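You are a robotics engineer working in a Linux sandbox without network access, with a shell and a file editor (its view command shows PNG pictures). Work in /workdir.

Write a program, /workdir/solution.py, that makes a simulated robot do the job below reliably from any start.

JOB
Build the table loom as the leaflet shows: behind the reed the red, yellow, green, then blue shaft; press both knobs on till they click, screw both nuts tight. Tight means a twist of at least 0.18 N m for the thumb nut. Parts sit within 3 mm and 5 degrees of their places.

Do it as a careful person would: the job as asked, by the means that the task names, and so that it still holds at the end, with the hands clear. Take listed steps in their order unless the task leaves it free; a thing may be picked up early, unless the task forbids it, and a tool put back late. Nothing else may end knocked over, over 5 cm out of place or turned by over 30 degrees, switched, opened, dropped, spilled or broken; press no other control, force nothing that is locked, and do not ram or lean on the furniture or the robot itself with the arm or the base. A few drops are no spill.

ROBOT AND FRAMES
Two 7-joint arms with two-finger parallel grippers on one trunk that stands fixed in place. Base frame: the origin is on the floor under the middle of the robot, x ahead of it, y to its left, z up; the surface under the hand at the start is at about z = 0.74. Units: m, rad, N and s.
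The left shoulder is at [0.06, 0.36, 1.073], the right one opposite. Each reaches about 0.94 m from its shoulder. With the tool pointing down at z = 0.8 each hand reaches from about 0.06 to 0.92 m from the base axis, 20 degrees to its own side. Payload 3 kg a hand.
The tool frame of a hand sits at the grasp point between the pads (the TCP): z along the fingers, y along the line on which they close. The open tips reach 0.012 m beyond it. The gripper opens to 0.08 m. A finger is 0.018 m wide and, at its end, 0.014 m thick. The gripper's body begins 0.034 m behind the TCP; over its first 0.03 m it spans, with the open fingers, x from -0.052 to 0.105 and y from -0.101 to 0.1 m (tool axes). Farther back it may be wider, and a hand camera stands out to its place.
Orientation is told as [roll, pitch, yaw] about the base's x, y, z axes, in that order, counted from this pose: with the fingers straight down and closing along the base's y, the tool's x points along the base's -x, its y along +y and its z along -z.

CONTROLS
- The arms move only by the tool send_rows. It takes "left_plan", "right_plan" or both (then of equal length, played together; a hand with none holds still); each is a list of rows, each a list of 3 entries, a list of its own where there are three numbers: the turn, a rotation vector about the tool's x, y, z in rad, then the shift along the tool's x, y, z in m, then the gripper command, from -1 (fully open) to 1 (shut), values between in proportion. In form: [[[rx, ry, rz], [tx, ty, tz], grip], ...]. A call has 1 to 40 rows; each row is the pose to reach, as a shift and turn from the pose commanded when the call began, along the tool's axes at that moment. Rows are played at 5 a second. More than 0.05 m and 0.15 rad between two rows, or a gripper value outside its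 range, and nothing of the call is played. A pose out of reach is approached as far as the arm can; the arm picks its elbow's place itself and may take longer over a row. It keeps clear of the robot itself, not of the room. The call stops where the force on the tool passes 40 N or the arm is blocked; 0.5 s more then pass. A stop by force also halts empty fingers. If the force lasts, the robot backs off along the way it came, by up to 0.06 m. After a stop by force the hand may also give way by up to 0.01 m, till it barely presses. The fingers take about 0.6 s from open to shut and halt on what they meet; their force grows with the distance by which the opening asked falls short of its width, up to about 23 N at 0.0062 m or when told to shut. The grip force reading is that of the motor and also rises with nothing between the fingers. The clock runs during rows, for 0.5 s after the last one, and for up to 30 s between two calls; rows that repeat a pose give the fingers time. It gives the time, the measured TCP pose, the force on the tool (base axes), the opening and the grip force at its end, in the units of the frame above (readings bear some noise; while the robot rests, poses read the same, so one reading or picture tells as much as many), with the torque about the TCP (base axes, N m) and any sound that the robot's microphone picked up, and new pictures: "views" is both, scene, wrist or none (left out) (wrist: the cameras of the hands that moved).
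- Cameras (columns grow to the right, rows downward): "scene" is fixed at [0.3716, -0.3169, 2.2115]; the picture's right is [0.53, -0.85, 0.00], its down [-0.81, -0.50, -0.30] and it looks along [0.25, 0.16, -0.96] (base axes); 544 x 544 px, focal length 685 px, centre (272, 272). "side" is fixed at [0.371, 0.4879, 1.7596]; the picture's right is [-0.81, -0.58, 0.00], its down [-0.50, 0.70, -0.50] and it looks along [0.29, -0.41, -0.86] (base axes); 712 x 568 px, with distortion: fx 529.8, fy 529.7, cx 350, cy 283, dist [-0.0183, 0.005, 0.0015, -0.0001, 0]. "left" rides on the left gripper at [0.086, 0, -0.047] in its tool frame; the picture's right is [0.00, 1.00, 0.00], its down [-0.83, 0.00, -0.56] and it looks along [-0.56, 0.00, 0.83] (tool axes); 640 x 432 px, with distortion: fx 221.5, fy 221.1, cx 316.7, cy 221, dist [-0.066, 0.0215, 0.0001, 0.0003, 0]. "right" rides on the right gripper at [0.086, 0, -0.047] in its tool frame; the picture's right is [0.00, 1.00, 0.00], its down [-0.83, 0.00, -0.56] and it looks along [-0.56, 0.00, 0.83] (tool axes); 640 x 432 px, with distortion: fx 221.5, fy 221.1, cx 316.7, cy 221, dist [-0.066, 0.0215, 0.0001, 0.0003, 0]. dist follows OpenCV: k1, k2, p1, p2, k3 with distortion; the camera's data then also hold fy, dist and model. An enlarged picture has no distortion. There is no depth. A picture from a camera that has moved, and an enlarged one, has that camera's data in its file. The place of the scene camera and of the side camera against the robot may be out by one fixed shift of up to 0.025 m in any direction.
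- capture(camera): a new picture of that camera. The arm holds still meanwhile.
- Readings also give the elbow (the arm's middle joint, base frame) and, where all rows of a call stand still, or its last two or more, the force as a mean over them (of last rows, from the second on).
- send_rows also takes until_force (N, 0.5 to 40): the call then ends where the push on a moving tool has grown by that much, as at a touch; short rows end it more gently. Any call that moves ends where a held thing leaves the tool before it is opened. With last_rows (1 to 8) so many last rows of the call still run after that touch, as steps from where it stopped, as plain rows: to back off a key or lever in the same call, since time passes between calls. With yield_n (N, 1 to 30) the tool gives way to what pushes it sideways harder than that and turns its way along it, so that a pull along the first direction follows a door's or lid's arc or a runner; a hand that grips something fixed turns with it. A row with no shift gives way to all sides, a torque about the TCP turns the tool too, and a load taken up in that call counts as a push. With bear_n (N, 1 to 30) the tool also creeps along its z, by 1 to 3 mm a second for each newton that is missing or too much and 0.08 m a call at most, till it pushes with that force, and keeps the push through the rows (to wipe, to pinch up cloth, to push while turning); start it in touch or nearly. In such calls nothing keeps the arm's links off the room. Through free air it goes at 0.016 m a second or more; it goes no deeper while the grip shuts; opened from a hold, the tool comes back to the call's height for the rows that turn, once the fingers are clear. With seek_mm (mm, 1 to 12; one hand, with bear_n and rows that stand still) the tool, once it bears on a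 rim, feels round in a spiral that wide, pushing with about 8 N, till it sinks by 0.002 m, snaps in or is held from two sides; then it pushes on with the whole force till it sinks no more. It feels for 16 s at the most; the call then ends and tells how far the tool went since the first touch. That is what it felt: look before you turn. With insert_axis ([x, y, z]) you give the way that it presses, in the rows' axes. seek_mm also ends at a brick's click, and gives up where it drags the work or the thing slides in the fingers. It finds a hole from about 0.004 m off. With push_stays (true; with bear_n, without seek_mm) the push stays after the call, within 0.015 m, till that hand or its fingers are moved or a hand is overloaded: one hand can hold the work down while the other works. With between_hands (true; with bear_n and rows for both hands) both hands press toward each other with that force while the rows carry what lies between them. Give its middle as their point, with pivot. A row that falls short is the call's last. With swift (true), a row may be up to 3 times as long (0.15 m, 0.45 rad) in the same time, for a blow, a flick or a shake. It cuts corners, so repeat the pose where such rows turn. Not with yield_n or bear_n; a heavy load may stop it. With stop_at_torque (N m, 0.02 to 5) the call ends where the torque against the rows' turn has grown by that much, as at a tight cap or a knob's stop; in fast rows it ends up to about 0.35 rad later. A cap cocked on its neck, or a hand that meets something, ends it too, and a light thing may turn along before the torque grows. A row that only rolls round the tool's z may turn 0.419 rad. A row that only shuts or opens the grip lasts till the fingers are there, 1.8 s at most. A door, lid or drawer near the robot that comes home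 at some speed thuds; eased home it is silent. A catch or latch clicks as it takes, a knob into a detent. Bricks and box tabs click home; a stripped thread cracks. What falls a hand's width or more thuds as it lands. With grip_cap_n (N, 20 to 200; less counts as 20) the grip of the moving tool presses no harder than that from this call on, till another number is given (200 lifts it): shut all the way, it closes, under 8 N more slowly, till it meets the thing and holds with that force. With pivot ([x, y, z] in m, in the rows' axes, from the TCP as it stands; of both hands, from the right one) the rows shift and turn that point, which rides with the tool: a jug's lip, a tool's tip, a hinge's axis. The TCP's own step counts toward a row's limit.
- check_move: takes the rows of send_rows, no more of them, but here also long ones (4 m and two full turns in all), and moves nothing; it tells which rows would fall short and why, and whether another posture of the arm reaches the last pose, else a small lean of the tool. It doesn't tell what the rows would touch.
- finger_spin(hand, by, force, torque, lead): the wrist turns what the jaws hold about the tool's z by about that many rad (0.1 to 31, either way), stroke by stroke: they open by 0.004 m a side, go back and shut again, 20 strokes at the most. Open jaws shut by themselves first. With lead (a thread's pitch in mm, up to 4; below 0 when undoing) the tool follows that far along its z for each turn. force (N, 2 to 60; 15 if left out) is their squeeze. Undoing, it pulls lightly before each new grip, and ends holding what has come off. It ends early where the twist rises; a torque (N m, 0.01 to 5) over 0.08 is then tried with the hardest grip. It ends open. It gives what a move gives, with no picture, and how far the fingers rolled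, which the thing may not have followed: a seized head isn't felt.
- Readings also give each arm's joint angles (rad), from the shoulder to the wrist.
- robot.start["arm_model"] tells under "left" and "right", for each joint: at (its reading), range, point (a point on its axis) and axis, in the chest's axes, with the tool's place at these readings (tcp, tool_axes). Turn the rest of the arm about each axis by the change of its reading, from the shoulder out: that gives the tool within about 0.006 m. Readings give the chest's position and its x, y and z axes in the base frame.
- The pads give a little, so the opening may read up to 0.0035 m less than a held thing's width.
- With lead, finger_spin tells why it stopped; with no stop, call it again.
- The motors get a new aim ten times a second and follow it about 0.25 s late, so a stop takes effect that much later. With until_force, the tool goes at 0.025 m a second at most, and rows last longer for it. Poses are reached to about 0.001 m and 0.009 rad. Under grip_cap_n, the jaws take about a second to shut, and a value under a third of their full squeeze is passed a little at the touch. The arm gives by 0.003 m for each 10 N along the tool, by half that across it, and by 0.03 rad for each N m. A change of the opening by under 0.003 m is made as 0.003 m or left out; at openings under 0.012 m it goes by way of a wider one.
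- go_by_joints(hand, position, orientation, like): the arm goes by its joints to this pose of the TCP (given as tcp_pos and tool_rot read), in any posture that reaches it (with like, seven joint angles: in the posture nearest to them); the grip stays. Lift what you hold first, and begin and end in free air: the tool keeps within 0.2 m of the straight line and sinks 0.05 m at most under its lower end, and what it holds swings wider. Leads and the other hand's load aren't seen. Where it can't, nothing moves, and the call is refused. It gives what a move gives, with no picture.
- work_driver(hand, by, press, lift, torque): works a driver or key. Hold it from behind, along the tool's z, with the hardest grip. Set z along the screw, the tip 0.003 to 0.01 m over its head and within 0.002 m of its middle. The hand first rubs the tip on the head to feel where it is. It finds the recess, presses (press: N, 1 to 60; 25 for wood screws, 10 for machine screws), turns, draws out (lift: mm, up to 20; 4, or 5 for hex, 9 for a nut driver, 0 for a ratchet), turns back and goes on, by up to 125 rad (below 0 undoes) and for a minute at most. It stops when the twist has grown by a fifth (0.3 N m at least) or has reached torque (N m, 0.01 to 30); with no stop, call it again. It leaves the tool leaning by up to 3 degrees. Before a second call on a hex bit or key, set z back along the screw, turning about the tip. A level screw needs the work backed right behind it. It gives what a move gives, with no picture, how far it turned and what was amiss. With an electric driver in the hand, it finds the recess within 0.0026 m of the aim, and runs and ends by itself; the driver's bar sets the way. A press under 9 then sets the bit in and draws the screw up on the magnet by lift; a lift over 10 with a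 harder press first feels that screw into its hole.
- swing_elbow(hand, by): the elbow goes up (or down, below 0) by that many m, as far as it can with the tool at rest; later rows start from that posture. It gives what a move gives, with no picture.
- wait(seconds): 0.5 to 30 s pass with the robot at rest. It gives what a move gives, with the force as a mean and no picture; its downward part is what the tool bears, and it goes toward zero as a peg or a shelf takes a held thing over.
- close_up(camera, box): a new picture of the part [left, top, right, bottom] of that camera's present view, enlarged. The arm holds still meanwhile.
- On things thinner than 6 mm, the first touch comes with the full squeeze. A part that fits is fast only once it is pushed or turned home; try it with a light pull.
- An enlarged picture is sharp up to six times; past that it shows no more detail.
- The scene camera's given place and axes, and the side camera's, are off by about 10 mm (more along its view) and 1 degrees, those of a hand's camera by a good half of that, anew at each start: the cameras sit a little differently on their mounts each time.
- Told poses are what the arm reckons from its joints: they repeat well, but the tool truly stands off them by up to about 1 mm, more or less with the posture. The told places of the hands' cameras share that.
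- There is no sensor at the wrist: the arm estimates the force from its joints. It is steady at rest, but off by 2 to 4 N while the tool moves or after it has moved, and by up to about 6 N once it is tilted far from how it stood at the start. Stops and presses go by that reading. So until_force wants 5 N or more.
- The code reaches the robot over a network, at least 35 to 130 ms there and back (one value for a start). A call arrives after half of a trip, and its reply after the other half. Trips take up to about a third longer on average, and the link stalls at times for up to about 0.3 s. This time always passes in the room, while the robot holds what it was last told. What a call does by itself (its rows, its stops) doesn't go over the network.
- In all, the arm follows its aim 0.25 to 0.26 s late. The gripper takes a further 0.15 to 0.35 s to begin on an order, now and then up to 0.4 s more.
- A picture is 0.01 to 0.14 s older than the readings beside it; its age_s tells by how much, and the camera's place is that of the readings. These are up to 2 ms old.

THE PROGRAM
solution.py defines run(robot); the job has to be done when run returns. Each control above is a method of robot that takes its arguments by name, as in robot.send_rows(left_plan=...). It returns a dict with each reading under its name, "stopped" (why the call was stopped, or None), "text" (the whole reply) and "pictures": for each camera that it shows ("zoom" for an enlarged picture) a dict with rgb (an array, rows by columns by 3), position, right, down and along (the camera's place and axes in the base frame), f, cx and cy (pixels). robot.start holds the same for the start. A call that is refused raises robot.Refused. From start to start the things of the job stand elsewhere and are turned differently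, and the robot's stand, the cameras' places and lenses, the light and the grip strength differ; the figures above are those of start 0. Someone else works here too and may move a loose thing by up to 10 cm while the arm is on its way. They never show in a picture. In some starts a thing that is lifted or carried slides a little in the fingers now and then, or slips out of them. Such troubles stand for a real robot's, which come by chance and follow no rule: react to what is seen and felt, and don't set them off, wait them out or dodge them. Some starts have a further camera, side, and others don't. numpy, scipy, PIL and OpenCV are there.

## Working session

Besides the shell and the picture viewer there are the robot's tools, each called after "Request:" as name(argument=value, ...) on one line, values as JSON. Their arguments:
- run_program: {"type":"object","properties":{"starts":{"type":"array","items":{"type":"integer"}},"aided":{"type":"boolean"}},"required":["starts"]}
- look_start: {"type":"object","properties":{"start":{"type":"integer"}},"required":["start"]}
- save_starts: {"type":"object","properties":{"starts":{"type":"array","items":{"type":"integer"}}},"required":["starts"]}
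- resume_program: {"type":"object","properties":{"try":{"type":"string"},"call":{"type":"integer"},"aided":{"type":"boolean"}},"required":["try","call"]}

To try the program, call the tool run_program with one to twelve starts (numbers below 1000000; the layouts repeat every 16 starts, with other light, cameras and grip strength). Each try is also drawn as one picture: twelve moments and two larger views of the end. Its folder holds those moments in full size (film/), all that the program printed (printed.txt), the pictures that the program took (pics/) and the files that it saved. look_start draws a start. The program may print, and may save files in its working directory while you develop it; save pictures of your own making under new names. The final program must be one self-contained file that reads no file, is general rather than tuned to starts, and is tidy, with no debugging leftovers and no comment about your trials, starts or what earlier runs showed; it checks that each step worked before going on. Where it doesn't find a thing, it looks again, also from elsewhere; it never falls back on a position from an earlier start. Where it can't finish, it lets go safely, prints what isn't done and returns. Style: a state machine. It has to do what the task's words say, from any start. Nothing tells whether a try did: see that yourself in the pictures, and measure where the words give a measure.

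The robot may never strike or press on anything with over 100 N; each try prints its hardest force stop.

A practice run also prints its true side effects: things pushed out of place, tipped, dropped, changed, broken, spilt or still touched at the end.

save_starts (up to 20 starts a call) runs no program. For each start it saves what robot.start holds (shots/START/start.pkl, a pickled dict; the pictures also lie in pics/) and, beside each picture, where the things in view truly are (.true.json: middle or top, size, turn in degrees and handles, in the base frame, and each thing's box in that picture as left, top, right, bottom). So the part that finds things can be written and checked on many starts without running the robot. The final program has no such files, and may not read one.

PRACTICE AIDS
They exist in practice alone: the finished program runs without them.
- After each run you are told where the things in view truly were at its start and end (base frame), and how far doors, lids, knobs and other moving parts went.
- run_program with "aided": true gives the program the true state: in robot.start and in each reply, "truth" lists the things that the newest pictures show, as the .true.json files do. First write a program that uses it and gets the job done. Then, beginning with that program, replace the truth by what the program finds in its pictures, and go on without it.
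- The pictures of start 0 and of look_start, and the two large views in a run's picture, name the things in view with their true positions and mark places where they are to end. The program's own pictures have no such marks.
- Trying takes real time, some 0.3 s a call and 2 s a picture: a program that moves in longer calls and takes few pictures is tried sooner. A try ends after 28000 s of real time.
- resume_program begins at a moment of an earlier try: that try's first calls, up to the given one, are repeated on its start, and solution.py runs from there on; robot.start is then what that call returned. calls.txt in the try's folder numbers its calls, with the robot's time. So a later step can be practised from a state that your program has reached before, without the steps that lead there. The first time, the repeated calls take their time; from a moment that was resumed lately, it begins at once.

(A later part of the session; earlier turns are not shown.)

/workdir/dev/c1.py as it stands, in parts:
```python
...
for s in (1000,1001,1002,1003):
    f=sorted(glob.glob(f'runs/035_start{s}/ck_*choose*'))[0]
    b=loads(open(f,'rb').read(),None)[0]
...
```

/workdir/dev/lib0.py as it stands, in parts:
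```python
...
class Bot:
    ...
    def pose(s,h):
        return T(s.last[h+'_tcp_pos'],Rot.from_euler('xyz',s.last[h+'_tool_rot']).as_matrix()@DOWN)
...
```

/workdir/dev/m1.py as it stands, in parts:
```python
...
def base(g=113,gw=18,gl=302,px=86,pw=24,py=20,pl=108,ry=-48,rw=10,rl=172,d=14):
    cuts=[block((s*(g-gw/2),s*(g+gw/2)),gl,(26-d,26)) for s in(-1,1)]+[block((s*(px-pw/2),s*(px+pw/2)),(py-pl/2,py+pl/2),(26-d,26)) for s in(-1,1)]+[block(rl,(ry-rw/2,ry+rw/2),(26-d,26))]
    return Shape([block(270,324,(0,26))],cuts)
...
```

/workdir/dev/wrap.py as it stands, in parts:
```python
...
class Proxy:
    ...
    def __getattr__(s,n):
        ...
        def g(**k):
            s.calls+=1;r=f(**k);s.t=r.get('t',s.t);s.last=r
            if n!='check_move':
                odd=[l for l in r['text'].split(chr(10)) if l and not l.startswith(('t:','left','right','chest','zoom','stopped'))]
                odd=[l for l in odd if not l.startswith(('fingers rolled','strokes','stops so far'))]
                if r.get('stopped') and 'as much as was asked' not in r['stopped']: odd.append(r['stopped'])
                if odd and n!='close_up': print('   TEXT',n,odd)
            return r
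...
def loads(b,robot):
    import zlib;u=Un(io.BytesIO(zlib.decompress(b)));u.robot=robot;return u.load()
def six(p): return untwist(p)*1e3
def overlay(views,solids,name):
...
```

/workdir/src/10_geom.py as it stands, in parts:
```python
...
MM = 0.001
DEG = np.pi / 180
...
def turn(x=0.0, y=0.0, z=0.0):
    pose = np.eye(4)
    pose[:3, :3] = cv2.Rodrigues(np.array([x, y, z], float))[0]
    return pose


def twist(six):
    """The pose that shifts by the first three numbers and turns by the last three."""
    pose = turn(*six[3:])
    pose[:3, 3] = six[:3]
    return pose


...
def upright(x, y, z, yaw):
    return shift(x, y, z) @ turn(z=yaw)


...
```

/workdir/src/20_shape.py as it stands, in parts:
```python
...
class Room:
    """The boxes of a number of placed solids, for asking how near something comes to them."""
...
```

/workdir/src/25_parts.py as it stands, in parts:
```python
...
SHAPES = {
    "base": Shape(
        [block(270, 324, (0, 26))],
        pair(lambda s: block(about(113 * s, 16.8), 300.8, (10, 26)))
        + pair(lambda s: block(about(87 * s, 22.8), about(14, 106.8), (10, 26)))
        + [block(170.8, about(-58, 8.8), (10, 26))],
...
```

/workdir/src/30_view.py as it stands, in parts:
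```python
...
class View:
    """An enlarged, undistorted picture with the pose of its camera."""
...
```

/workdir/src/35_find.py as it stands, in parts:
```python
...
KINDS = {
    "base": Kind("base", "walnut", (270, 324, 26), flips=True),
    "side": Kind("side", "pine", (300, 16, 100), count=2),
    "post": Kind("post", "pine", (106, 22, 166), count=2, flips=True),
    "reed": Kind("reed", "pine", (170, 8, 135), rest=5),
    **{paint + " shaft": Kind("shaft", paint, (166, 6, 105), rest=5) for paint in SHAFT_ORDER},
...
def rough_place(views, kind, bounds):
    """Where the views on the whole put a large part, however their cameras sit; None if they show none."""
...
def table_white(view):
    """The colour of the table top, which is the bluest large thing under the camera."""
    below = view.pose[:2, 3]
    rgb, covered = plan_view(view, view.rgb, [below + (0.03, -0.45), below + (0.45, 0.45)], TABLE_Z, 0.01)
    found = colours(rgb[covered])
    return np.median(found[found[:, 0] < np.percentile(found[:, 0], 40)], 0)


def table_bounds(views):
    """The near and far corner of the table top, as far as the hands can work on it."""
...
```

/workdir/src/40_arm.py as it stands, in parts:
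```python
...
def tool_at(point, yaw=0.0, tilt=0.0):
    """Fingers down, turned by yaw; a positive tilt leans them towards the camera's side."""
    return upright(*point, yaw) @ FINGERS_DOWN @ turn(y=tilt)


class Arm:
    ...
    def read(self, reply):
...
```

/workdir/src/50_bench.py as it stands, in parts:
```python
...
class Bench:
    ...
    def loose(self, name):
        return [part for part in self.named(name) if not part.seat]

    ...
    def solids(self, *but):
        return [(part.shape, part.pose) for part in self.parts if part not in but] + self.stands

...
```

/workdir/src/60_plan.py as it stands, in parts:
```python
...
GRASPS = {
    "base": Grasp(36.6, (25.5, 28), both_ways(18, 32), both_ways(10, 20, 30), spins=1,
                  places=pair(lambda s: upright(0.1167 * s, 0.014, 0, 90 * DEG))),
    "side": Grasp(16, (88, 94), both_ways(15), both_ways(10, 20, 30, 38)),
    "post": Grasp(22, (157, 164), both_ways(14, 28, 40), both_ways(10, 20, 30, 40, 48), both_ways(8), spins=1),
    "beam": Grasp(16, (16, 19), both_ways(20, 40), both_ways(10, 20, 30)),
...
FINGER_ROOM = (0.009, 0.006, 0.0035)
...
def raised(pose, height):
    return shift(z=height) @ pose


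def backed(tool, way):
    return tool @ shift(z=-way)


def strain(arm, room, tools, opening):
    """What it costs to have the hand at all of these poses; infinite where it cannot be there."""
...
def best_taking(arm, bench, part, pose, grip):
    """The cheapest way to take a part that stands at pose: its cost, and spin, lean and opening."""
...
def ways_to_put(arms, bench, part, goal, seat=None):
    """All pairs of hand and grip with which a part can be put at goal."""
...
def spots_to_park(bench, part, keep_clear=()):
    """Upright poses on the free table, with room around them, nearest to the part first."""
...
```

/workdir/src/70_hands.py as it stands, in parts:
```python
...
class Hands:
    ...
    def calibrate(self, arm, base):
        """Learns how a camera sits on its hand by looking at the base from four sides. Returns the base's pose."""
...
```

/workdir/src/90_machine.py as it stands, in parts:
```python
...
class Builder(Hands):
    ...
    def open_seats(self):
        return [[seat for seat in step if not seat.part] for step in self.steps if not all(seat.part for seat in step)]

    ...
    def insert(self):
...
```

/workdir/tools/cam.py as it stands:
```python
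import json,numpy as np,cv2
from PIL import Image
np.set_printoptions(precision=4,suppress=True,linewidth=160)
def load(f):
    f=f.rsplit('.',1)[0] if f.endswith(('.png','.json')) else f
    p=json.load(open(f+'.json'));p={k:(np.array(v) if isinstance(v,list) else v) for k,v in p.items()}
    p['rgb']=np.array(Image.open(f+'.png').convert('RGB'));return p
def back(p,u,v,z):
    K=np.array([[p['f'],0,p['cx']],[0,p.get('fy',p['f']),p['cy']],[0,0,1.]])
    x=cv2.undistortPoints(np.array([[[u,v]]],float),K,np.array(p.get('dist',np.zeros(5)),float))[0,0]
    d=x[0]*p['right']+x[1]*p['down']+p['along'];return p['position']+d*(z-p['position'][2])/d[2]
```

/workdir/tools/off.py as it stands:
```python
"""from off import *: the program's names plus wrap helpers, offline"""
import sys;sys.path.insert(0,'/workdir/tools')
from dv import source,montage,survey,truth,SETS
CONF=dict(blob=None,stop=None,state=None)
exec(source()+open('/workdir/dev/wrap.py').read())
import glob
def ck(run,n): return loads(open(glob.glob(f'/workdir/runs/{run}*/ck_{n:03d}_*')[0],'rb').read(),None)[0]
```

```bash
cd /workdir; grep -v "stops so far" runs/035_start1003/log.txt | cut -c1-200 | sed -n '131,$p' | grep -v "held\|  aim\|goal\|\] aim" | head -330
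```

```text
   sink True [-4.5 -0.1 13.4  1.5 27.8  1.5] [17.6  9.3] [ 2.6  1.5 -4.7]
[42] insert c241 t342 
   over [-0.   1.3 19.1  3.5  3.8  1.4]
   sink True [-0.1  0.4 11.7 -2.5 13.6  0.4] [13.7  9.7] [ 0.8 -0.9 -1.4]
   base 0.83 [-0.  -0.2 -0.1  1.3 -0.1 -0.2]
[44] insert c257 t354 
   over [-0.5 -1.9 18.8 -3.2  3.4  0.4]
   sink True [ 0.9 -2.5 16.4 -5.2 -6.3  2. ] [15.4 17.3] [ 0.4  1.4 -0.4]
[45] insert c265 t361 
   over [ 0.9  1.7 18.9 -0.2  0.7  1.8]
   sink False [  5.1   0.6   9.1  -3.3 -45.    1.1] [ 2.3 15.8] [ 0.9 -1.2 -3.1]
[46] insert c269 t365 
   over [ 0.8 -1.7 18.9  4.6 -0.  -3.4]
   sink True [ 1.3 -1.4 15.8  4.6 -0.8 -3.7] [15.7 15.9] [ 0.3  0.7 -1.1]
[47] insert c273 t368 
   over [-0.8  2.  19.1  4.6 -0.8 -3.7]
   sink True [-0.8  1.8 15.7  4.8 -0.4 -3.5] [15.7 15.8] [1.7 1.1 0.3]
   base 0.83 [-0.4  0.2  0.1 -0.4 -1.2  0.9]
[49] insert c291 t382 
   over [-1.6 -1.7 19.5  1.  -5.7  0.6]
   sink False [-5.5 -0.4 10.   7.9 33.3 -0.8] [15.  5.] [-0.4  1.8  1. ]
[50] insert c296 t386 
   over [ 3.6  0.2 18.8  3.  -3.7  2.6]
   sink False [  7.5  -0.4   9.8  -0.9 -40.   -0.9] [ 3.8 15.8] [ 2.2 -0.2 -2.2]
[51] insert c300 t390 
   over [-3.4  0.4 19.   0.1 -5.   1.2]
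   sink False [-7.7  0.   9.5 -2.  37.3 -1.1] [15.1  3.9] [ 2.4 -0.5  1.6]
[52] insert c304 t394 
   over [ 3.8  1.  19.4  1.   3.3 -0.4]
   sink False [  7.9  -0.3   9.8   1.  -41.4  -1.7] [ 3.6 16. ] [ 1.4  0.1 -0.7]
   base 0.85 [ 0.1 -0.1 -0.1  0.3  1.2  0.5]
[54] insert c319 t405 
   over [ 3.8 -1.3 19.5 -3.2 -2.5 -1.3]
   sink False [  8.2  -0.7   9.7   1.8 -40.   -1. ] [ 3.7 15.7] [1.3 2.3 1.1]
[55] insert c323 t410 
   over [-3.5  1.1 19.6  4.7 -0.  -1.4]
   sink False [-6.4  0.2 11.  -0.3 27.9 -2.3] [15.2  6.9] [ 3.2 -1.  -0.8]
[56] insert c327 t414 
   over [-3.2 -0.7 19.7  4.8 -2.1  3.1]
   sink True [-6.9 -0.2 10.2  3.6 39.9  1.3] [16.2  4.2] [ 2.2  0.8 -3.3]
[57] insert c332 t418 
   over [ 3.1  2.1 19.6 -0.3  1.9  1.6]
   sink True [ 3.3  1.6 16.4  1.7 -5.6  2.1] [15.6 17.2] [ 0.7  0.6 -0.8]
   base 0.85 [-0.1 -0.   0.1 -0.6 -1.   1.7]
[59] insert c350 t432 
   over [ 2.3 -1.4 18.3 -4.2  2.9 -0.8]
   sink True [ 3.3 -2.  16.  -4.3 -3.5 -0. ] [15.5 16.5] [ 0.8  2.4 -1.4]
[60] insert c355 t436 
   over [-2.9  1.6 19.   0.7  3.5  1.6]
   sink True [-2.8  1.4 15.7  0.8  1.3  0.4] [15.9 15.5] [ 1.2  0.6 -1.7]
[61] insert c359 t439 
   over [-2.2 -2.  19.2  0.8  1.3  0.4]
   sink True [-2.2 -2.  15.5  0.7  1.2 -1.7] [15.7 15.3] [-0.4  1.3 -0.8]
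[62] insert c363 t443 
   over [ 3.6  1.1 19.4  0.7  2.2 -1.7]
   sink False [  7.4   0.2  10.6  -2.4 -36.9  -1.3] [ 5.  16.1] [ 0.1 -1.   0.2]
   base 0.85 [-0.5 -0.  -0.  -0.4  1.8 -0.9]
[64] insert c379 t454 
   over [ 3.5 -1.9 19.2 -3.2  6.   2. ]
   sink True [ 4.8 -1.4 15.6 -3.1  2.4  1.5] [15.9 15.2] [ 1.4  1.1 -1.7]
[65] insert c384 t459 
   over [-3.5  2.  19.4  4.9 -1.6  2.5]
   sink True [-3.6  1.9 15.7  4.8 -2.  -0.2] [15.4 16. ] [ 3.1  0.4 -2. ]
[66] insert c388 t463 
   over [-4.  -1.2 19.1 -1.2  3.   0.5]
   sink False [-5.4 -0.6 10.8  2.9 17.4 -0. ] [13.4  8.2] [2.  1.8 0.8]
[67] insert c393 t467 
Setback: the right side does not go in
[68] recover c393 t467 
[69] choose c400 t483 
[70] sight c400 t483 right side l
   sight 0.64 [-1.2  0.  -0.2 -0.3  0.8 -3.5]
[71] take c404 t488 
   take 16.00 [-0.9  0.8 -0.1 -1.4  1.   2.6]
[72] carry c407 t494 
   carry 16.00
   base 0.86 [ 0.1 -0.1 -0.1  0.9 -1.4 -0. ]
[74] insert c419 t507 
   over [ 0.4 -0.1 18.8 -0.5  0.9  1.4]
   sink False [ 0.2 -0.  12.1 -2.5 10.6  2.7] [13.7 10.5] [3.9 0.5 2.8]
   base 0.86 [ 0.   0.  -0.1  0.1 -0.1 -0.1]
[76] insert c434 t519 
   over [-0.1 -0.4 18.2  4.4 -1.7  0.8]
   sink False [ 0.3 -0.1 12.2  3.3  8.5  0.6] [13.5 11. ] [ 3.6 -0.1  1.2]
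[77] insert c440 t525 
   over [ 1.4  0.2 19.3 -0.7  6.5  0.6]
   sink True [ 1.7 -0.2 15.9  0.4 -7.7  5.5] [14.7 17. ] [ 1.2  1.8 -2.1]
[78] insert c445 t529 
   over [-1.4 -0.3 19.4  0.3  3.3 -1.5]
   sink False [-2.5 -0.1 10.5  0.5 16.1  0.6] [12.9  8.1] [2.8 0.4 2.3]
   sink True [-5.3  0.3  8.3  3.2 43.   0.1] [14.8  1.9] [ 1.5  0.3 -0.1]
[79] insert c451 t534 
   over [-0.5  1.  19.  -4.8  1.  -1.2]
   sink False [-0.3  0.2 12.3 -6.7 12.6  1. ] [14.2 10.4] [3.9 0.8 1.8]
   base 0.88 [-0.2 -0.2  0.  -0.2  0.3 -0.1]
[81] insert c467 t546 
   over [-0.3 -1.  18.7 -9.2  0.  -0.7]
   sink False [ 0.4 -0.6  9.  -5.1 -4.5  1.9] [8.3 9.6] [ 1.4  3.6 -3.4]
   sink False [ 0.5 -0.6  0.2 -3.1 -9.9  0.6] [-1.3  1.6] [ 1.5  4.9 -0.7]
[82] release c472 t550 
[83] check c474 t554 
   examine right side 0.98 [-0.6 -0.3 -0.1  2.   0.4  0.1]
[84] choose c477 t554 
[85] sight c477 t554 left side l
   sight 0.82 [ 1.1 -0.3 -1.1 -0.1 -0.4  0.9]
[86] take c482 t560 
   take 16.00 [ 0.5 -0.1  0.5  4.7  3.   4.1]
[87] carry c485 t567 
   carry 16.00
   base 0.88 [ 0.4  0.4 -0.1  1.9  1.5 -0.2]
[89] insert c497 t580 
   over [ 0.1 -0.3 18.9 -1.6 -0.1 -0.1]
   sink False [ 0.5 -0.1  9.8  0.4 -2.6 -0.4] [ 9.4 10.2] [-0.3  1.8 -0.7]
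   sink False [ 0.7 -0.3 -0.1  0.4 -3.  -1. ] [-0.5  0.4] [0.1 1.5 0.8]
[90] release c503 t585 
[91] check c505 t589 
   examine left side 0.99 [ 0.1 -0.2  0.1  1.3  2.6 -1.3]
[92] choose c508 t589 
[93] sight c508 t589 warp roller r
   sight 0.70 [-0.1 -0.3  0.6  0.  -0.5  0.4]
[94] take c513 t600 
   take 30.20 [ 0.5  0.7 -0.5 -4.3  0.6 -3.2]
[95] carry c516 t606 
   carry 30.20
   base 0.86 [ 0.4  0.8  0.8  1.9  0.6 -3.1]
   host 0.93 [ 0.   0.3 -0.   4.5 -0.2  0.6]
   host 0.93 [ 0.1  0.3 -0.1  6.3  0.4 -0. ]
[97] insert c528 t619 
   over [-0.1 -0.4 39.   5.9  1.2  0.3]
   sink False [-0.6 -0.2 29.1  6.   1.8  0.1] [29.3 28.8] [ 0.  -0.5 -0.3]
   sink False [-0.3  0.7  0.3  6.1 -0.9 -0.3] [0.2 0.4] [ 0.9 -1.4  1.1]
[98] release c533 t623 
[99] check c535 t627 
   examine warp roller 0.93 [-0.9  0.6  0.2  0.1 -2.6 -0.8]
[100] choose c538 t627 
[101] sight c538 t627 cloth roller r
   sight 0.65 [-0.5  0.4  0.4  0.   0.4 -0.6]
[102] take c542 t632 
   take 30.10 [-0.2  0.4  0.4 -0.  -1.8 -5.5]
[103] carry c545 t639 
   carry 30.10
   base 0.90 [-0.4 -0.1  0.6 -1.2  2.1  0.8]
   host 0.93 [ 0.  -0.1  0.1 -0.7 -0.8  0. ]
   host 0.95 [ 0.   0.1 -0.1  4.3 -0.2  0.4]
[105] insert c557 t652 
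   over [-0.4 -0.1 39.3  0.   0.4  3.7]
   sink False [ 0.2 -0.1 28.9  0.   2.4  0.6] [29.2 28.6] [ 3.5  0.1 -0.3]
   sink False [ 0.2  0.2 -0.   0.1 -3.2  3.1] [-0.4  0.4] [ 2.1 -0.6  0.4]
[106] release c566 t660 
[107] check c568 t663 
   examine cloth roller 0.90 [-0.1  0.2 -0.8  0.   4.2  1.8]
[108] choose c571 t663 
[109] sight c571 t663 warp knob r
   sight 1.00 [ 0.5  1.6 -0.3 -0.  -0.   0. ]
[110] take c573 t668 
   take 33.10 [ 0.2  0.3  0.   4.3 -1.4 -2.3]
[111] carry c576 t674 
   carry 33.10
[112] brace c578 t682 
   base 0.86 [-0.1 -0.3 -1.3 -1.  -2.6  2.5]
   host 0.96 [-0.4  0.3 -0.1  0.  -0.1 -1.8]
   brace
   braced [ 0.6  0.2 -0.5 -4.  -3.7  0.3] [1.8 2.3 0.8]
[113] align c583 t689 
   stub 1.00 [ 0.7 -0.1 -0.2 -0.  -0.   0. ]
[114] press c586 t691 
   over [-0.3 -0.4 21.1 -2.7  1.5 -9. ]
   push [-0.2 -1.   2.8 -3.5  4.  -8.1] 5.70 -277.90
   push [-0.3 -1.   2.8 -5.3  5.  -8.1] 7.85 -277.80
   push [-0.2 -1.   2.8 -5.2  7.1 -7.2] 10.20 -277.70
   push [-0.3 -1.   2.8 -5.5  8.1 -8.6] 12.45 -277.80
   push [-0.2 -0.9  2.8 -6.8  9.9 -8.2] 15.45 -277.70
   push [-0.2 -0.9  2.8 -6.8  9.9 -8.2] 17.20 -277.70
   push [-0.2 -0.9  2.7 -8.3 12.1 -8.4] 20.26 -277.60
   TEXT send_rows ['heard: snap']
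   push [-0.7 -0.8  1.8 -7.8 12.9 -8. ] 22.05 -276.50
[115] release c602 t712 
[116] check c604 t715 
   base 0.91 [ 0.3  0.8  0.3  0.8  2.1 -2.4]
   host 0.94 [ 1.9  0.1  0.1  0.1 -1.8  2.7]
   examine warp knob 0.72 [ 0.4 -0.4  1.2  0.2  0.3  0. ]
[117] choose c612 t727 
[118] sight c612 t727 cloth knob r
   sight 1.00 [-0.5  1.6 -0.5 -0.   0.  -0. ]
[119] take c614 t732 
   take 32.90 [ 0.1 -0.2 -1.1  1.7 -2.1  1.5]
[120] carry c617 t739 
   carry 32.90
[121] brace c619 t746 
   base 0.85 [-0.4 -0.3 -0.3 -1.8 -3.7  1.1]
   host 0.90 [-0.9 -0.2 -0.1  0.  -0.2  1.7]
   brace
   braced [-0.3 -0.5  0.1 -4.   0.3  0.1] [ 1.3  1.8 -0.5]
[122] align c625 t754 
   stub 1.00 [ 0.4  0.2 -0.2 -0.   0.  -0. ]
[123] press c628 t756 
   over [-0.4 -0.4 22.  -1.8  4.1  0.1]
   push [-0.3 -0.6  2.8 -1.  -1.   5.2] 5.90 -278.20
   push [-0.2 -0.7  2.9 -3.   1.1  5.2] 10.30 -278.10
   push [-0.1 -0.7  2.9 -4.   1.1  5.2] 13.35 -278.00
   push [-0.1 -0.7  2.9 -3.9  3.1  5.3] 15.65 -278.00
   push [-0.  -0.7  3.  -5.9  5.1  5.3] 18.55 -278.10
   push [-0.  -0.6  3.  -5.9  6.1  5.3] 21.40 -277.90
   TEXT send_rows ['heard: snap']
   push [-0.  -0.4  2.5 -5.4  6.1  4. ] 25.05 -277.10
[124] release c641 t774 
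[125] check c643 t777 
   base 0.91 [-0.2  0.4  0.8  3.2  4.5 -0.4]
   host 0.87 [ 2.2  0.2 -0.3  0.  -0.2  2.9]
   examine cloth knob 0.76 [ 0.  -0.1  0.9  0.4  0.2 -0. ]
[126] choose c650 t788 
[127] sight c650 t788 back beam l
   sight 0.95 [ 1.2 -0.9 -1.2  0.  -1.3  3.7]
[128] take c657 t802 
   take 16.00 [ 0.7 -0.6 -0.   2.   5.2  2.3]
[129] carry c660 t809 
   carry 16.00
   base 0.79 [ 0.2 -1.2 -0.5 -7.3 -2.9  1.8]
   host 0.87 [ 0.2 -0.3 -0.  -4.5 -1.  -2.1]
   host 0.78 [-0.   0.   0.  -4.2  0.3 -2.6]
[131] insert c672 t821 
   over [ 0.2 -0.2 13.3 -0.8  0.9 -2.9]
   sink False [-0.6 -0.3  3.5  1.2 -7.3 -3. ] [2.6 4.5] [2.  1.8 1.2]
   sink False [-0.6 -0.2 -0.2  1.2 -7.  -1.3] [-1.2  0.7] [2.1 1.3 2. ]
[132] release c678 t826 
[133] check c680 t830 
   examine back beam 0.99 [ 0.1 -0.1  0.6  0.1  0.8 -1.5]
[134] choose c683 t830 
Setback: no hand can bring the front beam to its place
[135] recover c683 t830 
[136] choose c686 t863 
Setback: no hand can bring the front beam to its place
[137] recover c686 t863 
[138] choose c686 t863 
Setback: no hand can bring the front beam to its place
[139] recover c686 t863 
[140] choose c686 t863 
Setback: no hand can bring the front beam to its place
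[141] recover c686 t863 
[142] choose c686 t863 
Setback: no hand can bring the front beam to its place
[143] recover c686 t863 
[144] choose c686 t863 
Setback: no hand can bring the front beam to its place
[145] recover c686 t863 
[146] choose c686 t863 
Setback: no hand can bring the front beam to its place
[147] recover c686 t863 
[148] choose c686 t863 
Setback: no hand can bring the front beam to its place
[149] recover c686 t863 
[150] choose c686 t863 
Setback: no hand can bring the front beam to its place
[151] recover c686 t863 
[152] choose c686 t863 
Setback: no hand can bring the front beam to its place
[153] recover c686 t863 
[154] choose c686 t863 
Setback: no hand can bring the front beam to its place
[155] recover c686 t863 
[156] choose c686 t863 
Setback: no hand can bring the front beam to its place
[157] recover c686 t863 
[158] choose c686 t863 
Setback: no hand can bring the front beam to its place
[159] recover c686 t863 
[160] choose c686 t863 
Setback: no hand can bring the front beam to its place
[161] give_up c686 t863 
Not done: front beam, left post, right post, red shaft, yellow shaft, green shaft, blue shaft, castle top, left nut, right nut, reed, reed cap
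```

```bash
cd /workdir; cat >> tools/off.py <<'E'
import builtins
print=builtins.print
E
cat > dev/c3.py <<'E'
import sys;sys.path.insert(0,'tools')
from off import *
b=ck('035_start1002',191);m=b.move;a=m.arm
t=a.told;i=t.find('fingers rolled')
import re
lines=t[i-600:].split('\n')
print('\n'.join(l for l in lines if not l.startswith(('right','chest','left_elbow','left_joint')))[:6000])
for s in (1000,1001,1002,1003):
    b=ck(f'035_start{s}',19)
    print(s,[sorted(set(re.findall(a.name+r'_finger_force: ([0-9.]+)',a.told)),key=float)[-4:] for a in b.arms])
E
python3 dev/c3.py
```

```text
r_width: 0.0387
left_finger_force: 0.0
fingers rolled: 15.708
strokes: 7t: 1172.7
left_tcp_pos: [0.6132, -0.147, 0.9493]
left_tool_rot: [0.012, 0.087, -1.544]
left_ft_force: [-1.9, 0.1, 1.1]
left_wrist_torque: [0.0, -0.34, 0.14]
left_gripper_width: 0.0387
left_finger_force: 0.1
left joints allow a turn about the tool's z of: [3.142, -2.967]
left_tcp_pos: [0.6123, -0.1485, 0.9503]
left_tool_rot: [0.012, 0.092, -1.55]
left_ft_force: [-0.2, 0.6, 0.1]
left_mean force: [0.2, 0.84, 0.07]
left_wrist_torque: [-0.23, 0.06, 0.22]
left_gripper_width: 0.0387
left_finger_force: 0.1
fingers rolled: 15.708
strokes: 7t: 1235.9
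left_tcp_pos: [0.613, -0.1478, 0.9463]
left_tool_rot: [0.012, 0.092, -1.55]
left_ft_force: [0.1, -0.3, 0.3]
left_wrist_torque: [0.0, 0.07, 0.38]
left_gripper_width: 0.0387
left_finger_force: 0.1
left joints allow a turn about the tool's z of: [3.142, -2.967]
left_tcp_pos: [0.6127, -0.1487, 0.9473]
left_tool_rot: [-0.003, 0.096, -1.874]
left_ft_force: [-1.7, 0.6, -0.4]
left_mean force: [-1.74, 0.56, -0.34]
left_wrist_torque: [0.13, -0.19, 0.05]
left_gripper_width: 0.0387
left_finger_force: 0.0
fingers rolled: 12.723
strokes: 7
stopped: the twist at the wrist rose to the torque asked fort: 1299.3
left_tcp_pos: [0.6131, -0.1479, 0.9465]
left_tool_rot: [-0.003, 0.096, -1.874]
left_ft_force: [-1.2, -0.1, 0.1]
left_wrist_torque: [0.11, -0.11, 0.0]
left_gripper_width: 0.0387
left_finger_force: 0.0
left joints allow a turn about the tool's z of: [2.793, -3.316]
left_tcp_pos: [0.6119, -0.1482, 0.9459]
left_tool_rot: [-0.057, -0.073, 1.965]
left_ft_force: [0.7, 0.9, 0.2]
left_mean force: [0.6, 1.32, -0.02]
left_wrist_torque: [-0.09, 0.05, 0.11]
left_gripper_width: 0.0385
left_finger_force: 0.0
fingers rolled: 15.01
strokes: 6t: 1361.8
left_tcp_pos: [0.6131, -0.1473, 0.9463]
left_tool_rot: [-0.057, -0.073, 1.965]
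left_ft_force: [-0.5, 1.1, -0.8]
left_wrist_torque: [0.01, 0.01, 0.13]
left_gripper_width: 0.0385
left_finger_force: 0.1
left joints allow a turn about the tool's z of: [0.349, -5.76]
left_tcp_pos: [0.612, -0.1491, 0.9466]
left_tool_rot: [-0.089, -0.016, 2.709]
left_ft_force: [-0.7, 0.9, -0.4]
left_mean force: [-0.58, 0.68, -0.36]
left_wrist_torque: [0.23, -0.08, 0.3]
left_gripper_width: 0.0403
left_finger_force: 0.1
fingers rolled: 11.816
strokes: 6t: 1431.7
left_tcp_pos: [0.6129, -0.1473, 0.9455]
left_tool_rot: [-0.089, -0.016, 2.709]
left_ft_force: [-0.1, -0.1, 1.3]
left_wrist_torque: [0.18, -0.1, 0.14]
left_gripper_width: 0.0403
left_finger_force: 0.0
left joints allow a turn about the tool's z of: [1.047, -5.061]
left_tcp_pos: [0.6128, -0.1475, 0.9453]
left_tool_rot: [-0.057, -0.068, 2.018]
left_ft_force: [-0.3, 0.4, 0.0]
left_mean force: [-0.23, 0.43, 0.28]
left_wrist_torque: [0.23, 0.16, 0.13]
left_gripper_width: 0.04
left_finger_force: 0.0
fingers rolled: 13.265
strokes: 5t: 1492.5
left_tcp_pos: [0.6128, -0.1475, 0.9453]
left_tool_rot: [-0.057, -0.068, 2.018]
left_ft_force: [-0.2, 0.5, 0.0]
left_wrist_torque: [0.22, 0.16, 0.11]
left_gripper_width: 0.04
left_finger_force: 0.0
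left joints allow a turn about the tool's z of: [0.349, -5.76]
left_tcp_pos: [0.6129, -0.1481, 0.9451]
left_tool_rot: [0.023, 0.091, -1.662]
left_ft_force: [-1.0, -1.3, 0.7]
left_mean force: [-1.1, -1.25, 0.72]
left_wrist_torque: [0.2, -0.18, 0.04]
left_gripper_width: 0.0387
left_finger_force: 0.0
fingers rolled: 3.595
strokes: 4
stopped: the twist at the wrist rose to the torque asked fort: 1531.8
left_tcp_pos: [0.6135, -0.147, 0.9461]
left_tool_rot: [0.023, 0.091, -1.662]
left_ft_force: [-0.8, 0.3, -0.1]
left_wrist_torque: [0.1, -0.17, 0.07]
left_gripper_width: 0.0387
left_finger_force: 0.1
left joints allow a turn about the tool's z of: [2.967, -3.142]
1000 [['35.4', '35.5', '35.6', '35.7'], ['0.0', '0.1', '0.2']]
1001 [['42.0', '42.1', '42.3', '42.6'], ['41.6', '41.9', '42.1', '42.2']]
1002 [['29.9', '30.0', '30.1', '30.5'], ['0.0', '0.1', '0.2']]
1003 [['31.1', '31.2', '31.3', '31.4'], ['0.2', '0.3', '30.7', '31.2']]
```

```bash
cd /workdir
cat dev/p1.py; cat > dev/c4.py <<'E'
import sys;sys.path.insert(0,'tools')
from off import *
import time
b=ck('035_start1003',134);B=b.bench
seat=b.open_seats()[0][0];part=B.loose('beam')[0]
print(B.bounds,six(B.base.pose),six(part.pose))
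for p in B.parts: print(p.name,p.seat and p.seat.name,six(p.pose)[[0,1,5]])
o=ways_to_put(b.arms,B,part,B.base.pose@seat.pose,seat)
print(len(o),[(round(c,1),a.name,six(g)[[0,2]]) for c,a,g,p in o[:60]])
sp=list(spots_to_park(B,part));print(len(sp),[six(s)[[0,1,5]] for s in sp[:20]])
Image.fromarray(np.kron((B.free*255).astype(np.uint8)[::-1,::-1],np.ones((2,2),np.uint8))).save('tmp/free.png')
for a in b.arms:
  for c,g in GRASPS['beam'].grips[:3]: print(a.name,best_taking(a,B,part,part.pose,g)[0])
E
OMP_NUM_THREADS=1 python3 dev/c4.py
```

```text
import sys;sys.path.insert(0,'tools')
from dv import *
exec(source(60))
import time
class R: start=pickle.load(open('shots/0/start.pkl','rb'))
arms=[Arm(R,h) for h in HANDS]
def bench_of(s):
    tb,found=pickle.load(open(f'tmp/found{s}.pkl','rb'));b=Bench(tb,found[0][2])
    for n,m,p in found[1:]: b.add(n,p)
    return b
def desc(m):
    g=m.grip;t=np.arctan2(g[2,0],-g[2,2])/DEG
    return '%s%.1f(t%.0f o%.0f%s)'%(m.arm.name[0].upper(),m.cost,t,g[0,3]*1e3,' l%.0f'%(m.lean/DEG) if m.lean else '')
if __name__=='__main__':
  xb,dy=float(sys.argv[1]),float(sys.argv[2])
  for s in [SETS[int(a)] for a in sys.argv[3:]]:
    t0=time.time();b=bench_of(s);yc=b.named('reed')[0].pose[1,3];B=b.base.pose
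    T=upright(xb,yc+dy,0.74,np.sign(yaw_of(B))*np.pi/2)
    swept=b.cells([[(b.base.shape,B),(b.base.shape,T)]],0.008)
    block_=[p for p in b.parts if p is not b.base and (b.cells([[(p.shape,p.pose)]])&swept).any()]
    line=['yc%.2f'%yc,'rev' if yaw_of(B)>0 else '','inway:'+','.join(p.name for p in block_)]
    for k,p in enumerate(block_):
        p.pose=upright(0.54,yc+0.56+0.07*k,0.74,0) if p.kind.round else upright(0.87,yc+0.3,0.74,np.pi/2)
    b.base.pose=T
    for step in leaflet():
      while step:
        res=[]
        for seat in step:
            best=None;parts=b.loose(seat.kind);opts=ways_to_put(arms,b,parts[0],T@seat.pose,seat)
            for p in parts:
                m=best_move(b,p,p.pose,opts,seat)
                if m and (not best or m.cost<best.cost): best=m
            res.append((best.cost if best else -1,seat,best,parts,opts))
        _,seat,best,parts,opts=max(res,key=lambda r:r[0]);step.remove(seat)
        p=best.part if best else parts[0]
        if not best or best.cost>2.5: line.append(seat.name.replace(' shaft','').replace(' roller','R').replace(' ','')[:9]+':'+(desc(best) if best else ('RELAY' if opts else 'NOPUT')))
        p.pose=T@seat.pose;p.seat=seat
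    print(s,'%.0fs'%(time.time()-t0),' '.join(line),flush=True)
[[ 0.5 -0.7]
 [ 1.   0.6]] [  613.5   -56.1   738.1     1.7    -2.8 -1572.5] [ 718.8  131.1  739.6   -0.2   -0.4 3040.2]
base None [  613.5   -56.1 -1572.5]
side right side [ 613.4 -169.4   -3.8]
side left side [613.6  57.   -4.3]
post None [ 871.4 -504.9  226.1]
post None [ 691.8 -555.6 -324.1]
reed None [ 924.2 -338.9 1572.2]
red shaft None [ 840.8 -340.3 1571.6]
yellow shaft None [ 756.4 -340.3 1570.7]
green shaft None [ 882.5 -339.9 1572.2]
blue shaft None [ 798.8 -340.  1572.7]
cloth roller cloth roller [  521.5   -58.1 -1569.6]
warp roller warp roller [  705.3   -58.1 -1569.7]
beam back beam [  745.2   -56.3 -1572.2]
beam None [ 718.8  131.1 3040.2]
castle top None [ 824.9  313.1 3055.8]
reed cap None [772.  249.4  34.7]
knob cloth knob [ 521.6 -181.1 1212.6]
knob warp knob [ 705.5 -181.1 1588. ]
nut None [655.8 498.6   0. ]
nut None [613.1 302.6   0. ]
130 [(np.float64(0.4), 'right', array([ 0., 19.])), (np.float64(0.4), 'left', array([ 0., 19.])), (np.float64(0.5), 'right', array([ 0., 16.])), (np.float64(0.5), 'left', array([ 0., 16.])), (np.float64(0.7), 'right', array([ 0., 19.])), (np.float64(0.7), 'left', array([ 0., 19.])), (np.float64(0.7), 'right', array([ 0., 19.])), (np.float64(0.7), 'left', array([ 0., 19.])), (np.float64(0.9), 'right', array([20., 19.])), (np.float64(0.9), 'left', array([-20.,  19.])), (np.float64(0.9), 'right', array([-20.,  19.])), (np.float64(0.9), 'left', array([20., 19.])), (np.float64(0.9), 'right', array([20., 16.])), (np.float64(0.9), 'left', array([-20.,  16.])), (np.float64(0.9), 'right', array([-20.,  16.])), (np.float64(0.9), 'left', array([20., 16.])), (np.float64(1.1), 'right', array([ 0., 16.])), (np.float64(1.1), 'left', array([ 0., 16.])), (np.float64(1.1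), 'right', array([ 0., 16.])), (np.float64(1.1), 'left', array([ 0., 16.])), (np.float64(1.2), 'right', array([20., 19.])), (np.float64(1.2), 'left', array([-20.,  19.])), (np.float64(1.2), 'left', array([-20.,  19.])), (np.float64(1.2), 'right', array([20., 19.])), (np.float64(1.2), 'right', array([-20.,  19.])), (np.float64(1.2), 'left', array([20., 19.])), (np.float64(1.2), 'right', array([-20.,  19.])), (np.float64(1.2), 'left', array([20., 19.])), (np.float64(1.4), 'left', array([ 0., 19.])), (np.float64(1.4), 'right', array([ 0., 19.])), (np.float64(1.6), 'left', array([-20.,  16.])), (np.float64(1.6), 'right', array([20., 16.])), (np.float64(1.6), 'right', array([20., 16.])), (np.float64(1.6), 'left', array([-20.,  16.])), (np.float64(1.6), 'right', array([-20.,  16.])), (np.float64(1.6), 'left', array([20., 16.])), (np.float64(1.6), 'right', array([-20.,  16.])), (np.float64(1.6), 'left', array([20., 16.])), (np.float64(1.6), 'right', array([ 0., 19.])), (np.float64(1.6), 'left', array([ 0., 19.])), (np.float64(1.9), 'left', array([-20.,  19.])), (np.float64(1.9), 'right', array([20., 19.])), (np.float64(1.9), 'left', array([20., 19.])), (np.float64(1.9), 'right', array([-20.,  19.])), (np.float64(1.9), 'right', array([-20.,  19.])), (np.float64(1.9), 'left', array([-20.,  19.])), (np.float64(2.0), 'right', array([20., 19.])), (np.float64(2.0), 'left', array([20., 19.])), (np.float64(2.2), 'right', array([40., 19.])), (np.float64(2.2), 'left', array([-40.,  19.])), (np.float64(2.2), 'right', array([-40.,  19.])), (np.float64(2.2), 'left', array([40., 19.])), (np.float64(2.3), 'right', array([40., 16.])), (np.float64(2.3), 'left', array([-40.,  16.])), (np.float64(2.3), 'right', array([-40.,  16.])), (np.float64(2.3), 'left', array([40., 16.])), (np.float64(2.3),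 'right', array([ 0., 16.])), (np.float64(2.3), 'left', array([ 0., 16.])), (np.float64(2.5), 'left', array([ 0., 19.])), (np.float64(2.5), 'right', array([ 0., 19.]))]
98 [array([716., 138.,   0.]), array([746., 138.,   0.]), array([686., 138.,   0.]), array([716., 168.,   0.]), array([746., 168.,   0.]), array([686., 168.,   0.]), array([776., 138.,   0.]), array([716., 198.,   0.]), array([776., 168.,   0.]), array([746., 198.,   0.]), array([686., 198.,   0.]), array([806., 138.,   0.]), array([776., 198.,   0.]), array([ 806. ,  108. , 2356.2]), array([806., 168.,   0.]), array([806., 198.,   0.]), array([836., 138.,   0.]), array([ 836. ,  108. , 2356.2]), array([836., 168.,   0.]), array([ 836. ,   78. , 2356.2])]
left inf
left inf
left inf
right inf
right inf
right inf
```

```bash
cd /workdir; python3 - <<'E'
import json,glob
for f in sorted(glob.glob('/workdir/runs/035_start1001/pics/0[0-7]*_zoom.json')):
    j=json.load(open(f));print(f[-13:],[round(a,3) for a in j['position']],[round(a,2) for a in j['along']],round(j['f']))
E
cat > dev/c2.py <<'E'
import sys;sys.path.insert(0,'tools')
from off import *
from cam import load
import os
os.chdir('tmp')
fs=sorted(glob.glob('/workdir/runs/035_start1001/pics/0*_zoom.png'))
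def V(n): return View(load(fs[n]))
base=upright(0.78,-0.1,0.74,-90.3*DEG)
for k in (0,8,16):
    first=[V(k+n) for n in range(4)]
    for a in (0,2): first[a].white=first[a+1].white=table_white(first[a])
    first[1].white=first[3].white=np.zeros(3)+first[0].white*0
    first[1].white=first[0].white;first[3].white=first[2].white
    tb=table_bounds(first);g=rough_place(first,KINDS['base'],tb);print(k,'rough',six(g))
    views=[V(k+4+n) for n in range(4)]
    for v in views: v.white=first[2].white
    g2=rough_place(views,KINDS["base"], g[:2, 3] + [[-0.12], [0.12]]);print('  rough2',six(g2))
    for guess in (g,g2,base):
      for flip in (0,np.pi):
        mount,pose,merit=calibrate(views,SHAPES['base'],guess@turn(z=flip))
        print('   ',six(mount),six(pose),round(merit,2))
    for v in views: v.pose=v.told@twist(np.array([ -4.3,   8.9,   9.7, -12.8,  -2.2,  -3.5])*1e-3)
    overlay(views,[(SHAPES['base'],upright(0.7799,-0.1001,0.739,-1.5764))],'r%d'%k)
E
OMP_NUM_THREADS=1 python3 dev/c2.py
```

```text
002_zoom.json [0.514, 0.25, 1.177] [0.56, -0.0, -0.83] 213
003_zoom.json [0.514, 0.25, 1.177] [0.56, -0.0, -0.83] 331
005_zoom.json [0.513, -0.25, 1.177] [0.56, -0.0, -0.83] 213
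006_zoom.json [0.513, -0.25, 1.176] [0.56, -0.0, -0.83] 332
010_zoom.json [0.586, 0.013, 1.046] [0.28, -0.48, -0.83] 312
013_zoom.json [0.582, -0.092, 1.047] [0.56, -0.0, -0.83] 398
015_zoom.json [0.669, -0.219, 1.046] [0.0, 0.56, -0.83] 354
018_zoom.json [0.744, -0.117, 1.095] [-0.21, 0.02, -0.98] 314
023_zoom.json [0.514, 0.331, 1.177] [0.56, -0.0, -0.83] 213
024_zoom.json [0.513, 0.331, 1.177] [0.56, -0.0, -0.83] 332
027_zoom.json [0.512, -0.17, 1.176] [0.56, 0.0, -0.83] 213
028_zoom.json [0.511, -0.17, 1.177] [0.56, 0.0, -0.83] 333
032_zoom.json [0.586, 0.014, 1.046] [0.28, -0.49, -0.82] 313
034_zoom.json [0.582, -0.093, 1.047] [0.56, 0.0, -0.83] 397
037_zoom.json [0.668, -0.22, 1.046] [0.0, 0.56, -0.83] 354
039_zoom.json [0.743, -0.118, 1.096] [-0.21, 0.02, -0.98] 312
044_zoom.json [0.515, 0.17, 1.177] [0.56, -0.0, -0.83] 213
045_zoom.json [0.515, 0.17, 1.177] [0.56, -0.0, -0.83] 331
048_zoom.json [0.513, -0.33, 1.177] [0.56, 0.0, -0.83] 213
049_zoom.json [0.513, -0.33, 1.177] [0.56, 0.0, -0.83] 331
053_zoom.json [0.592, 0.017, 1.046] [0.28, -0.49, -0.83] 312
056_zoom.json [0.589, -0.09, 1.047] [0.56, -0.0, -0.83] 396
058_zoom.json [0.675, -0.217, 1.046] [-0.0, 0.57, -0.82] 348
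061_zoom.json [0.749, -0.116, 1.096] [-0.21, 0.02, -0.98] 314
067_zoom.json [0.597, -0.203, 1.046] [0.28, 0.49, -0.83] 311
069_zoom.json [0.594, -0.1, 1.048] [0.56, -0.0, -0.83] 397
072_zoom.json [0.679, 0.025, 1.047] [0.0, -0.56, -0.83] 355
074_zoom.json [0.752, -0.075, 1.096] [-0.21, -0.02, -0.98] 314
077_zoom.json [0.773, 0.185, 1.241] [-0.11, -0.0, -0.99] 328
079_zoom.json [0.774, 0.42, 1.242] [-0.11, 0.01, -0.99] 328
0 rough [ 769.7  -91.7  740.     0.     0.  1567.9]
  rough2 [ 779.3  -95.3  740.     0.     0.  1567.9]
    [ -3.9   9.5   9.1 -12.7  -3.1  -2.5] [ 780.2 -100.7  739.9   -0.     0.2 1567.1] 0.34
    [ -3.9   9.2   8.9 -13.3  -3.3  -3. ] [  780.   -100.6   739.9    -0.4    -0.  -1574.1] 0.5
    [ -3.8   9.7   9.  -12.1  -3.4  -3.4] [ 780.1 -100.6  739.8    0.1    0.3 1567.4] 0.64
    [ -4.    9.1   8.9 -13.3  -3.1  -3.1] [  780.   -100.6   739.8    -0.3    -0.  -1574. ] 0.62
    [ -4.2   9.2   9.  -12.9  -2.4  -4. ] [  780.   -100.5   739.7    -0.3     0.  -1573.4] 0.85
    [ -4.    9.7   8.9 -12.1  -2.9  -3.5] [ 780.1 -100.6  739.9   -0.     0.3 1567.5] 0.64
8 rough [ 769.   -92.3  740.     0.     0.  1567.9]
  rough2 [ 778.  -106.7  740.     0.     0.  1555.6]
    [ -4.3   9.1   8.3 -14.   -2.1  -4. ] [ 780.  -100.1  740.1   -0.     0.1 1568.7] 0.34
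    [ -4.8   9.3   8.5 -13.7  -0.2  -5.1] [  780.1  -100.    740.1    -0.      0.2 -1571. ] 0.5
    [ -5.5   9.    9.1 -13.2   1.8  -5.6] [ 780.2 -100.   739.4    0.1    0.  1571.5] 0.33
    [ -4.9   8.6   9.5 -13.9  -0.1  -4.6] [  780.1  -100.1   739.     -0.      0.1 -1571.7] 0.84
    [ -4.9   8.6   9.5 -13.9  -0.1  -4.6] [  780.1  -100.1   739.     -0.      0.1 -1571.6] 0.84
    [ -5.2   9.1   9.2 -13.    0.7  -4.8] [ 780.1 -100.   739.4    0.1    0.  1570.5] 0.63
16 rough [ 775.   -89.   740.     0.     0.  1560.2]
  rough2 [ 779.3  -96.7  740.     0.     0.  1567.9]
    [ 10.8   2.9   5.1 -13.5 -58.2  72.2] [ 776.9 -103.7  740.    -0.3   -0.1 1474.7] 0.23
    [  4.3   4.2   6.2 -14.2 -38.2  53.7] [  778.3  -103.2   740.2     0.4    -0.1 -1640.4] 0.3
    [ -3.8   9.3   9.3 -12.5  -3.7  -2.4] [ 780.3 -100.5  739.6    0.1    0.3 1566.4] 0.36
    [ -4.3   8.9   9.7 -12.8  -2.2  -3.5] [  780.3  -100.4   739.1    -0.3     0.2 -1574. ] 0.84
    [ -4.3   8.9   9.7 -12.8  -2.2  -3.4] [  780.3  -100.4   739.1    -0.3     0.2 -1574. ] 0.84
    [ -4.1   9.5   9.5 -11.8  -2.6  -3. ] [ 780.3 -100.5  739.5    0.     0.2 1567.2] 0.48
```

```bash
cd /workdir; cat > dev/c5.py <<'E'
import sys;sys.path.insert(0,'tools')
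from off import *
for s in (1000,1001,1002,1003):
    f=sorted(glob.glob(f'runs/035_start{s}/ck_*choose*'))[0]
    b=loads(open(f,'rb').read(),None)[0];B=b.bench;arm=b.arms[1]
    print(s,[(p.name[:5],six(p.pose)[[0,1,5]].round().tolist()) for p in B.parts if p.kind.form in('roller','shaft')])
    rs=[p for p in B.parts if p.kind.form=='roller']
    for p in rs:
      for gone in (0,1):
        others=[q for q in rs if q is not p] if gone else []
        room=Room(B.solids(p,*others)+[B.table,(p.shape,p.pose)])
        line=[]
        for h in (-5,-2,1,4,7):
            best=(np.inf,)
            for roll in range(-40,41,2):
              for yaw in (0,np.pi):
                for spare in FINGER_ROOM:
                    tool=p.pose@turn(x=roll*DEG)@tool_at((0,0,h*MM),yaw)
                    c=strain(arm,room,[tool,backed(tool,.02),backed(tool,.045),raised(tool,.02)],0.031+2*spare)
                    best=min(best,(round(c,2),roll,spare))
            line.append((h,)+tuple(map(float,best)))
        print('  ',p.name,'other gone' if gone else 'both',line)
E
OMP_NUM_THREADS=1 python3 dev/c5.py
```

```text
1000 [('red s', [838.0, -240.0, 1569.0]), ('yello', [754.0, -241.0, 1574.0]), ('green', [880.0, -240.0, 1574.0]), ('blue ', [796.0, -240.0, 1574.0]), ('cloth', [586.0, -264.0, -1569.0]), ('warp ', [660.0, -264.0, -1569.0])]
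   cloth roller both [(-5, inf), (-2, 1.89, 0.0, 0.0035), (1, 0.45, 0.0, 0.006), (4, 0.13, 0.0, 0.009), (7, 0.07, 0.0, 0.009)]
   cloth roller other gone [(-5, inf), (-2, 1.89, 0.0, 0.0035), (1, 0.45, 0.0, 0.006), (4, 0.13, 0.0, 0.009), (7, 0.07, 0.0, 0.009)]
   warp roller both [(-5, inf), (-2, inf), (1, inf), (4, inf), (7, 2.75, 14.0, 0.006)]
   warp roller other gone [(-5, inf), (-2, inf), (1, inf), (4, inf), (7, 2.51, 14.0, 0.006)]
1001 [('red s', [840.0, -390.0, 1567.0]), ('yello', [756.0, -390.0, 1567.0]), ('green', [883.0, -391.0, 1567.0]), ('blue ', [799.0, -390.0, 1566.0]), ('cloth', [589.0, -416.0, -1573.0]), ('warp ', [662.0, -416.0, -1573.0])]
   cloth roller both [(-5, inf), (-2, 1.89, 0.0, 0.0035), (1, 0.45, 0.0, 0.006), (4, 0.13, 0.0, 0.009), (7, 0.08, 0.0, 0.009)]
   cloth roller other gone [(-5, inf), (-2, 1.89, 0.0, 0.0035), (1, 0.45, 0.0, 0.006), (4, 0.13, 0.0, 0.009), (7, 0.08, 0.0, 0.009)]
   warp roller both [(-5, inf), (-2, inf), (1, inf), (4, inf), (7, 2.58, 14.0, 0.006)]
   warp roller other gone [(-5, inf), (-2, inf), (1, inf), (4, inf), (7, 2.36, 14.0, 0.006)]
1002 [('red s', [839.0, -340.0, 1564.0]), ('yello', [757.0, -342.0, 1572.0]), ('green', [882.0, -340.0, 1571.0]), ('blue ', [799.0, -339.0, 1568.0]), ('cloth', [588.0, -364.0, -1571.0]), ('warp ', [662.0, -365.0, -1574.0])]
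   cloth roller both [(-5, inf), (-2, 1.89, 0.0, 0.0035), (1, 0.45, 0.0, 0.006), (4, 0.13, 0.0, 0.009), (7, 0.07, 0.0, 0.009)]
   cloth roller other gone [(-5, inf), (-2, 1.89, 0.0, 0.0035), (1, 0.45, 0.0, 0.006), (4, 0.13, 0.0, 0.009), (7, 0.07, 0.0, 0.009)]
   warp roller both [(-5, inf), (-2, inf), (1, inf), (4, 3.61, 12.0, 0.0035), (7, 2.42, 14.0, 0.006)]
   warp roller other gone [(-5, inf), (-2, inf), (1, inf), (4, 3.61, 12.0, 0.0035), (7, 2.08, 14.0, 0.006)]
1003 [('red s', [841.0, -340.0, 1572.0]), ('yello', [756.0, -340.0, 1571.0]), ('green', [883.0, -340.0, 1572.0]), ('blue ', [799.0, -340.0, 1573.0]), ('cloth', [588.0, -366.0, -1567.0]), ('warp ', [662.0, -365.0, -1569.0])]
   cloth roller both [(-5, inf), (-2, 1.89, 0.0, 0.0035), (1, 0.45, 0.0, 0.006), (4, 0.13, 0.0, 0.009), (7, 0.07, 0.0, 0.009)]
   cloth roller other gone [(-5, inf), (-2, 1.89, 0.0, 0.0035), (1, 0.45, 0.0, 0.006), (4, 0.13, 0.0, 0.009), (7, 0.07, 0.0, 0.009)]
   warp roller both [(-5, inf), (-2, inf), (1, inf), (4, 3.98, 12.0, 0.0035), (7, 2.47, 14.0, 0.006)]
   warp roller other gone [(-5, inf), (-2, inf), (1, inf), (4, 3.98, 12.0, 0.0035), (7, 2.2, 14.0, 0.006)]
```

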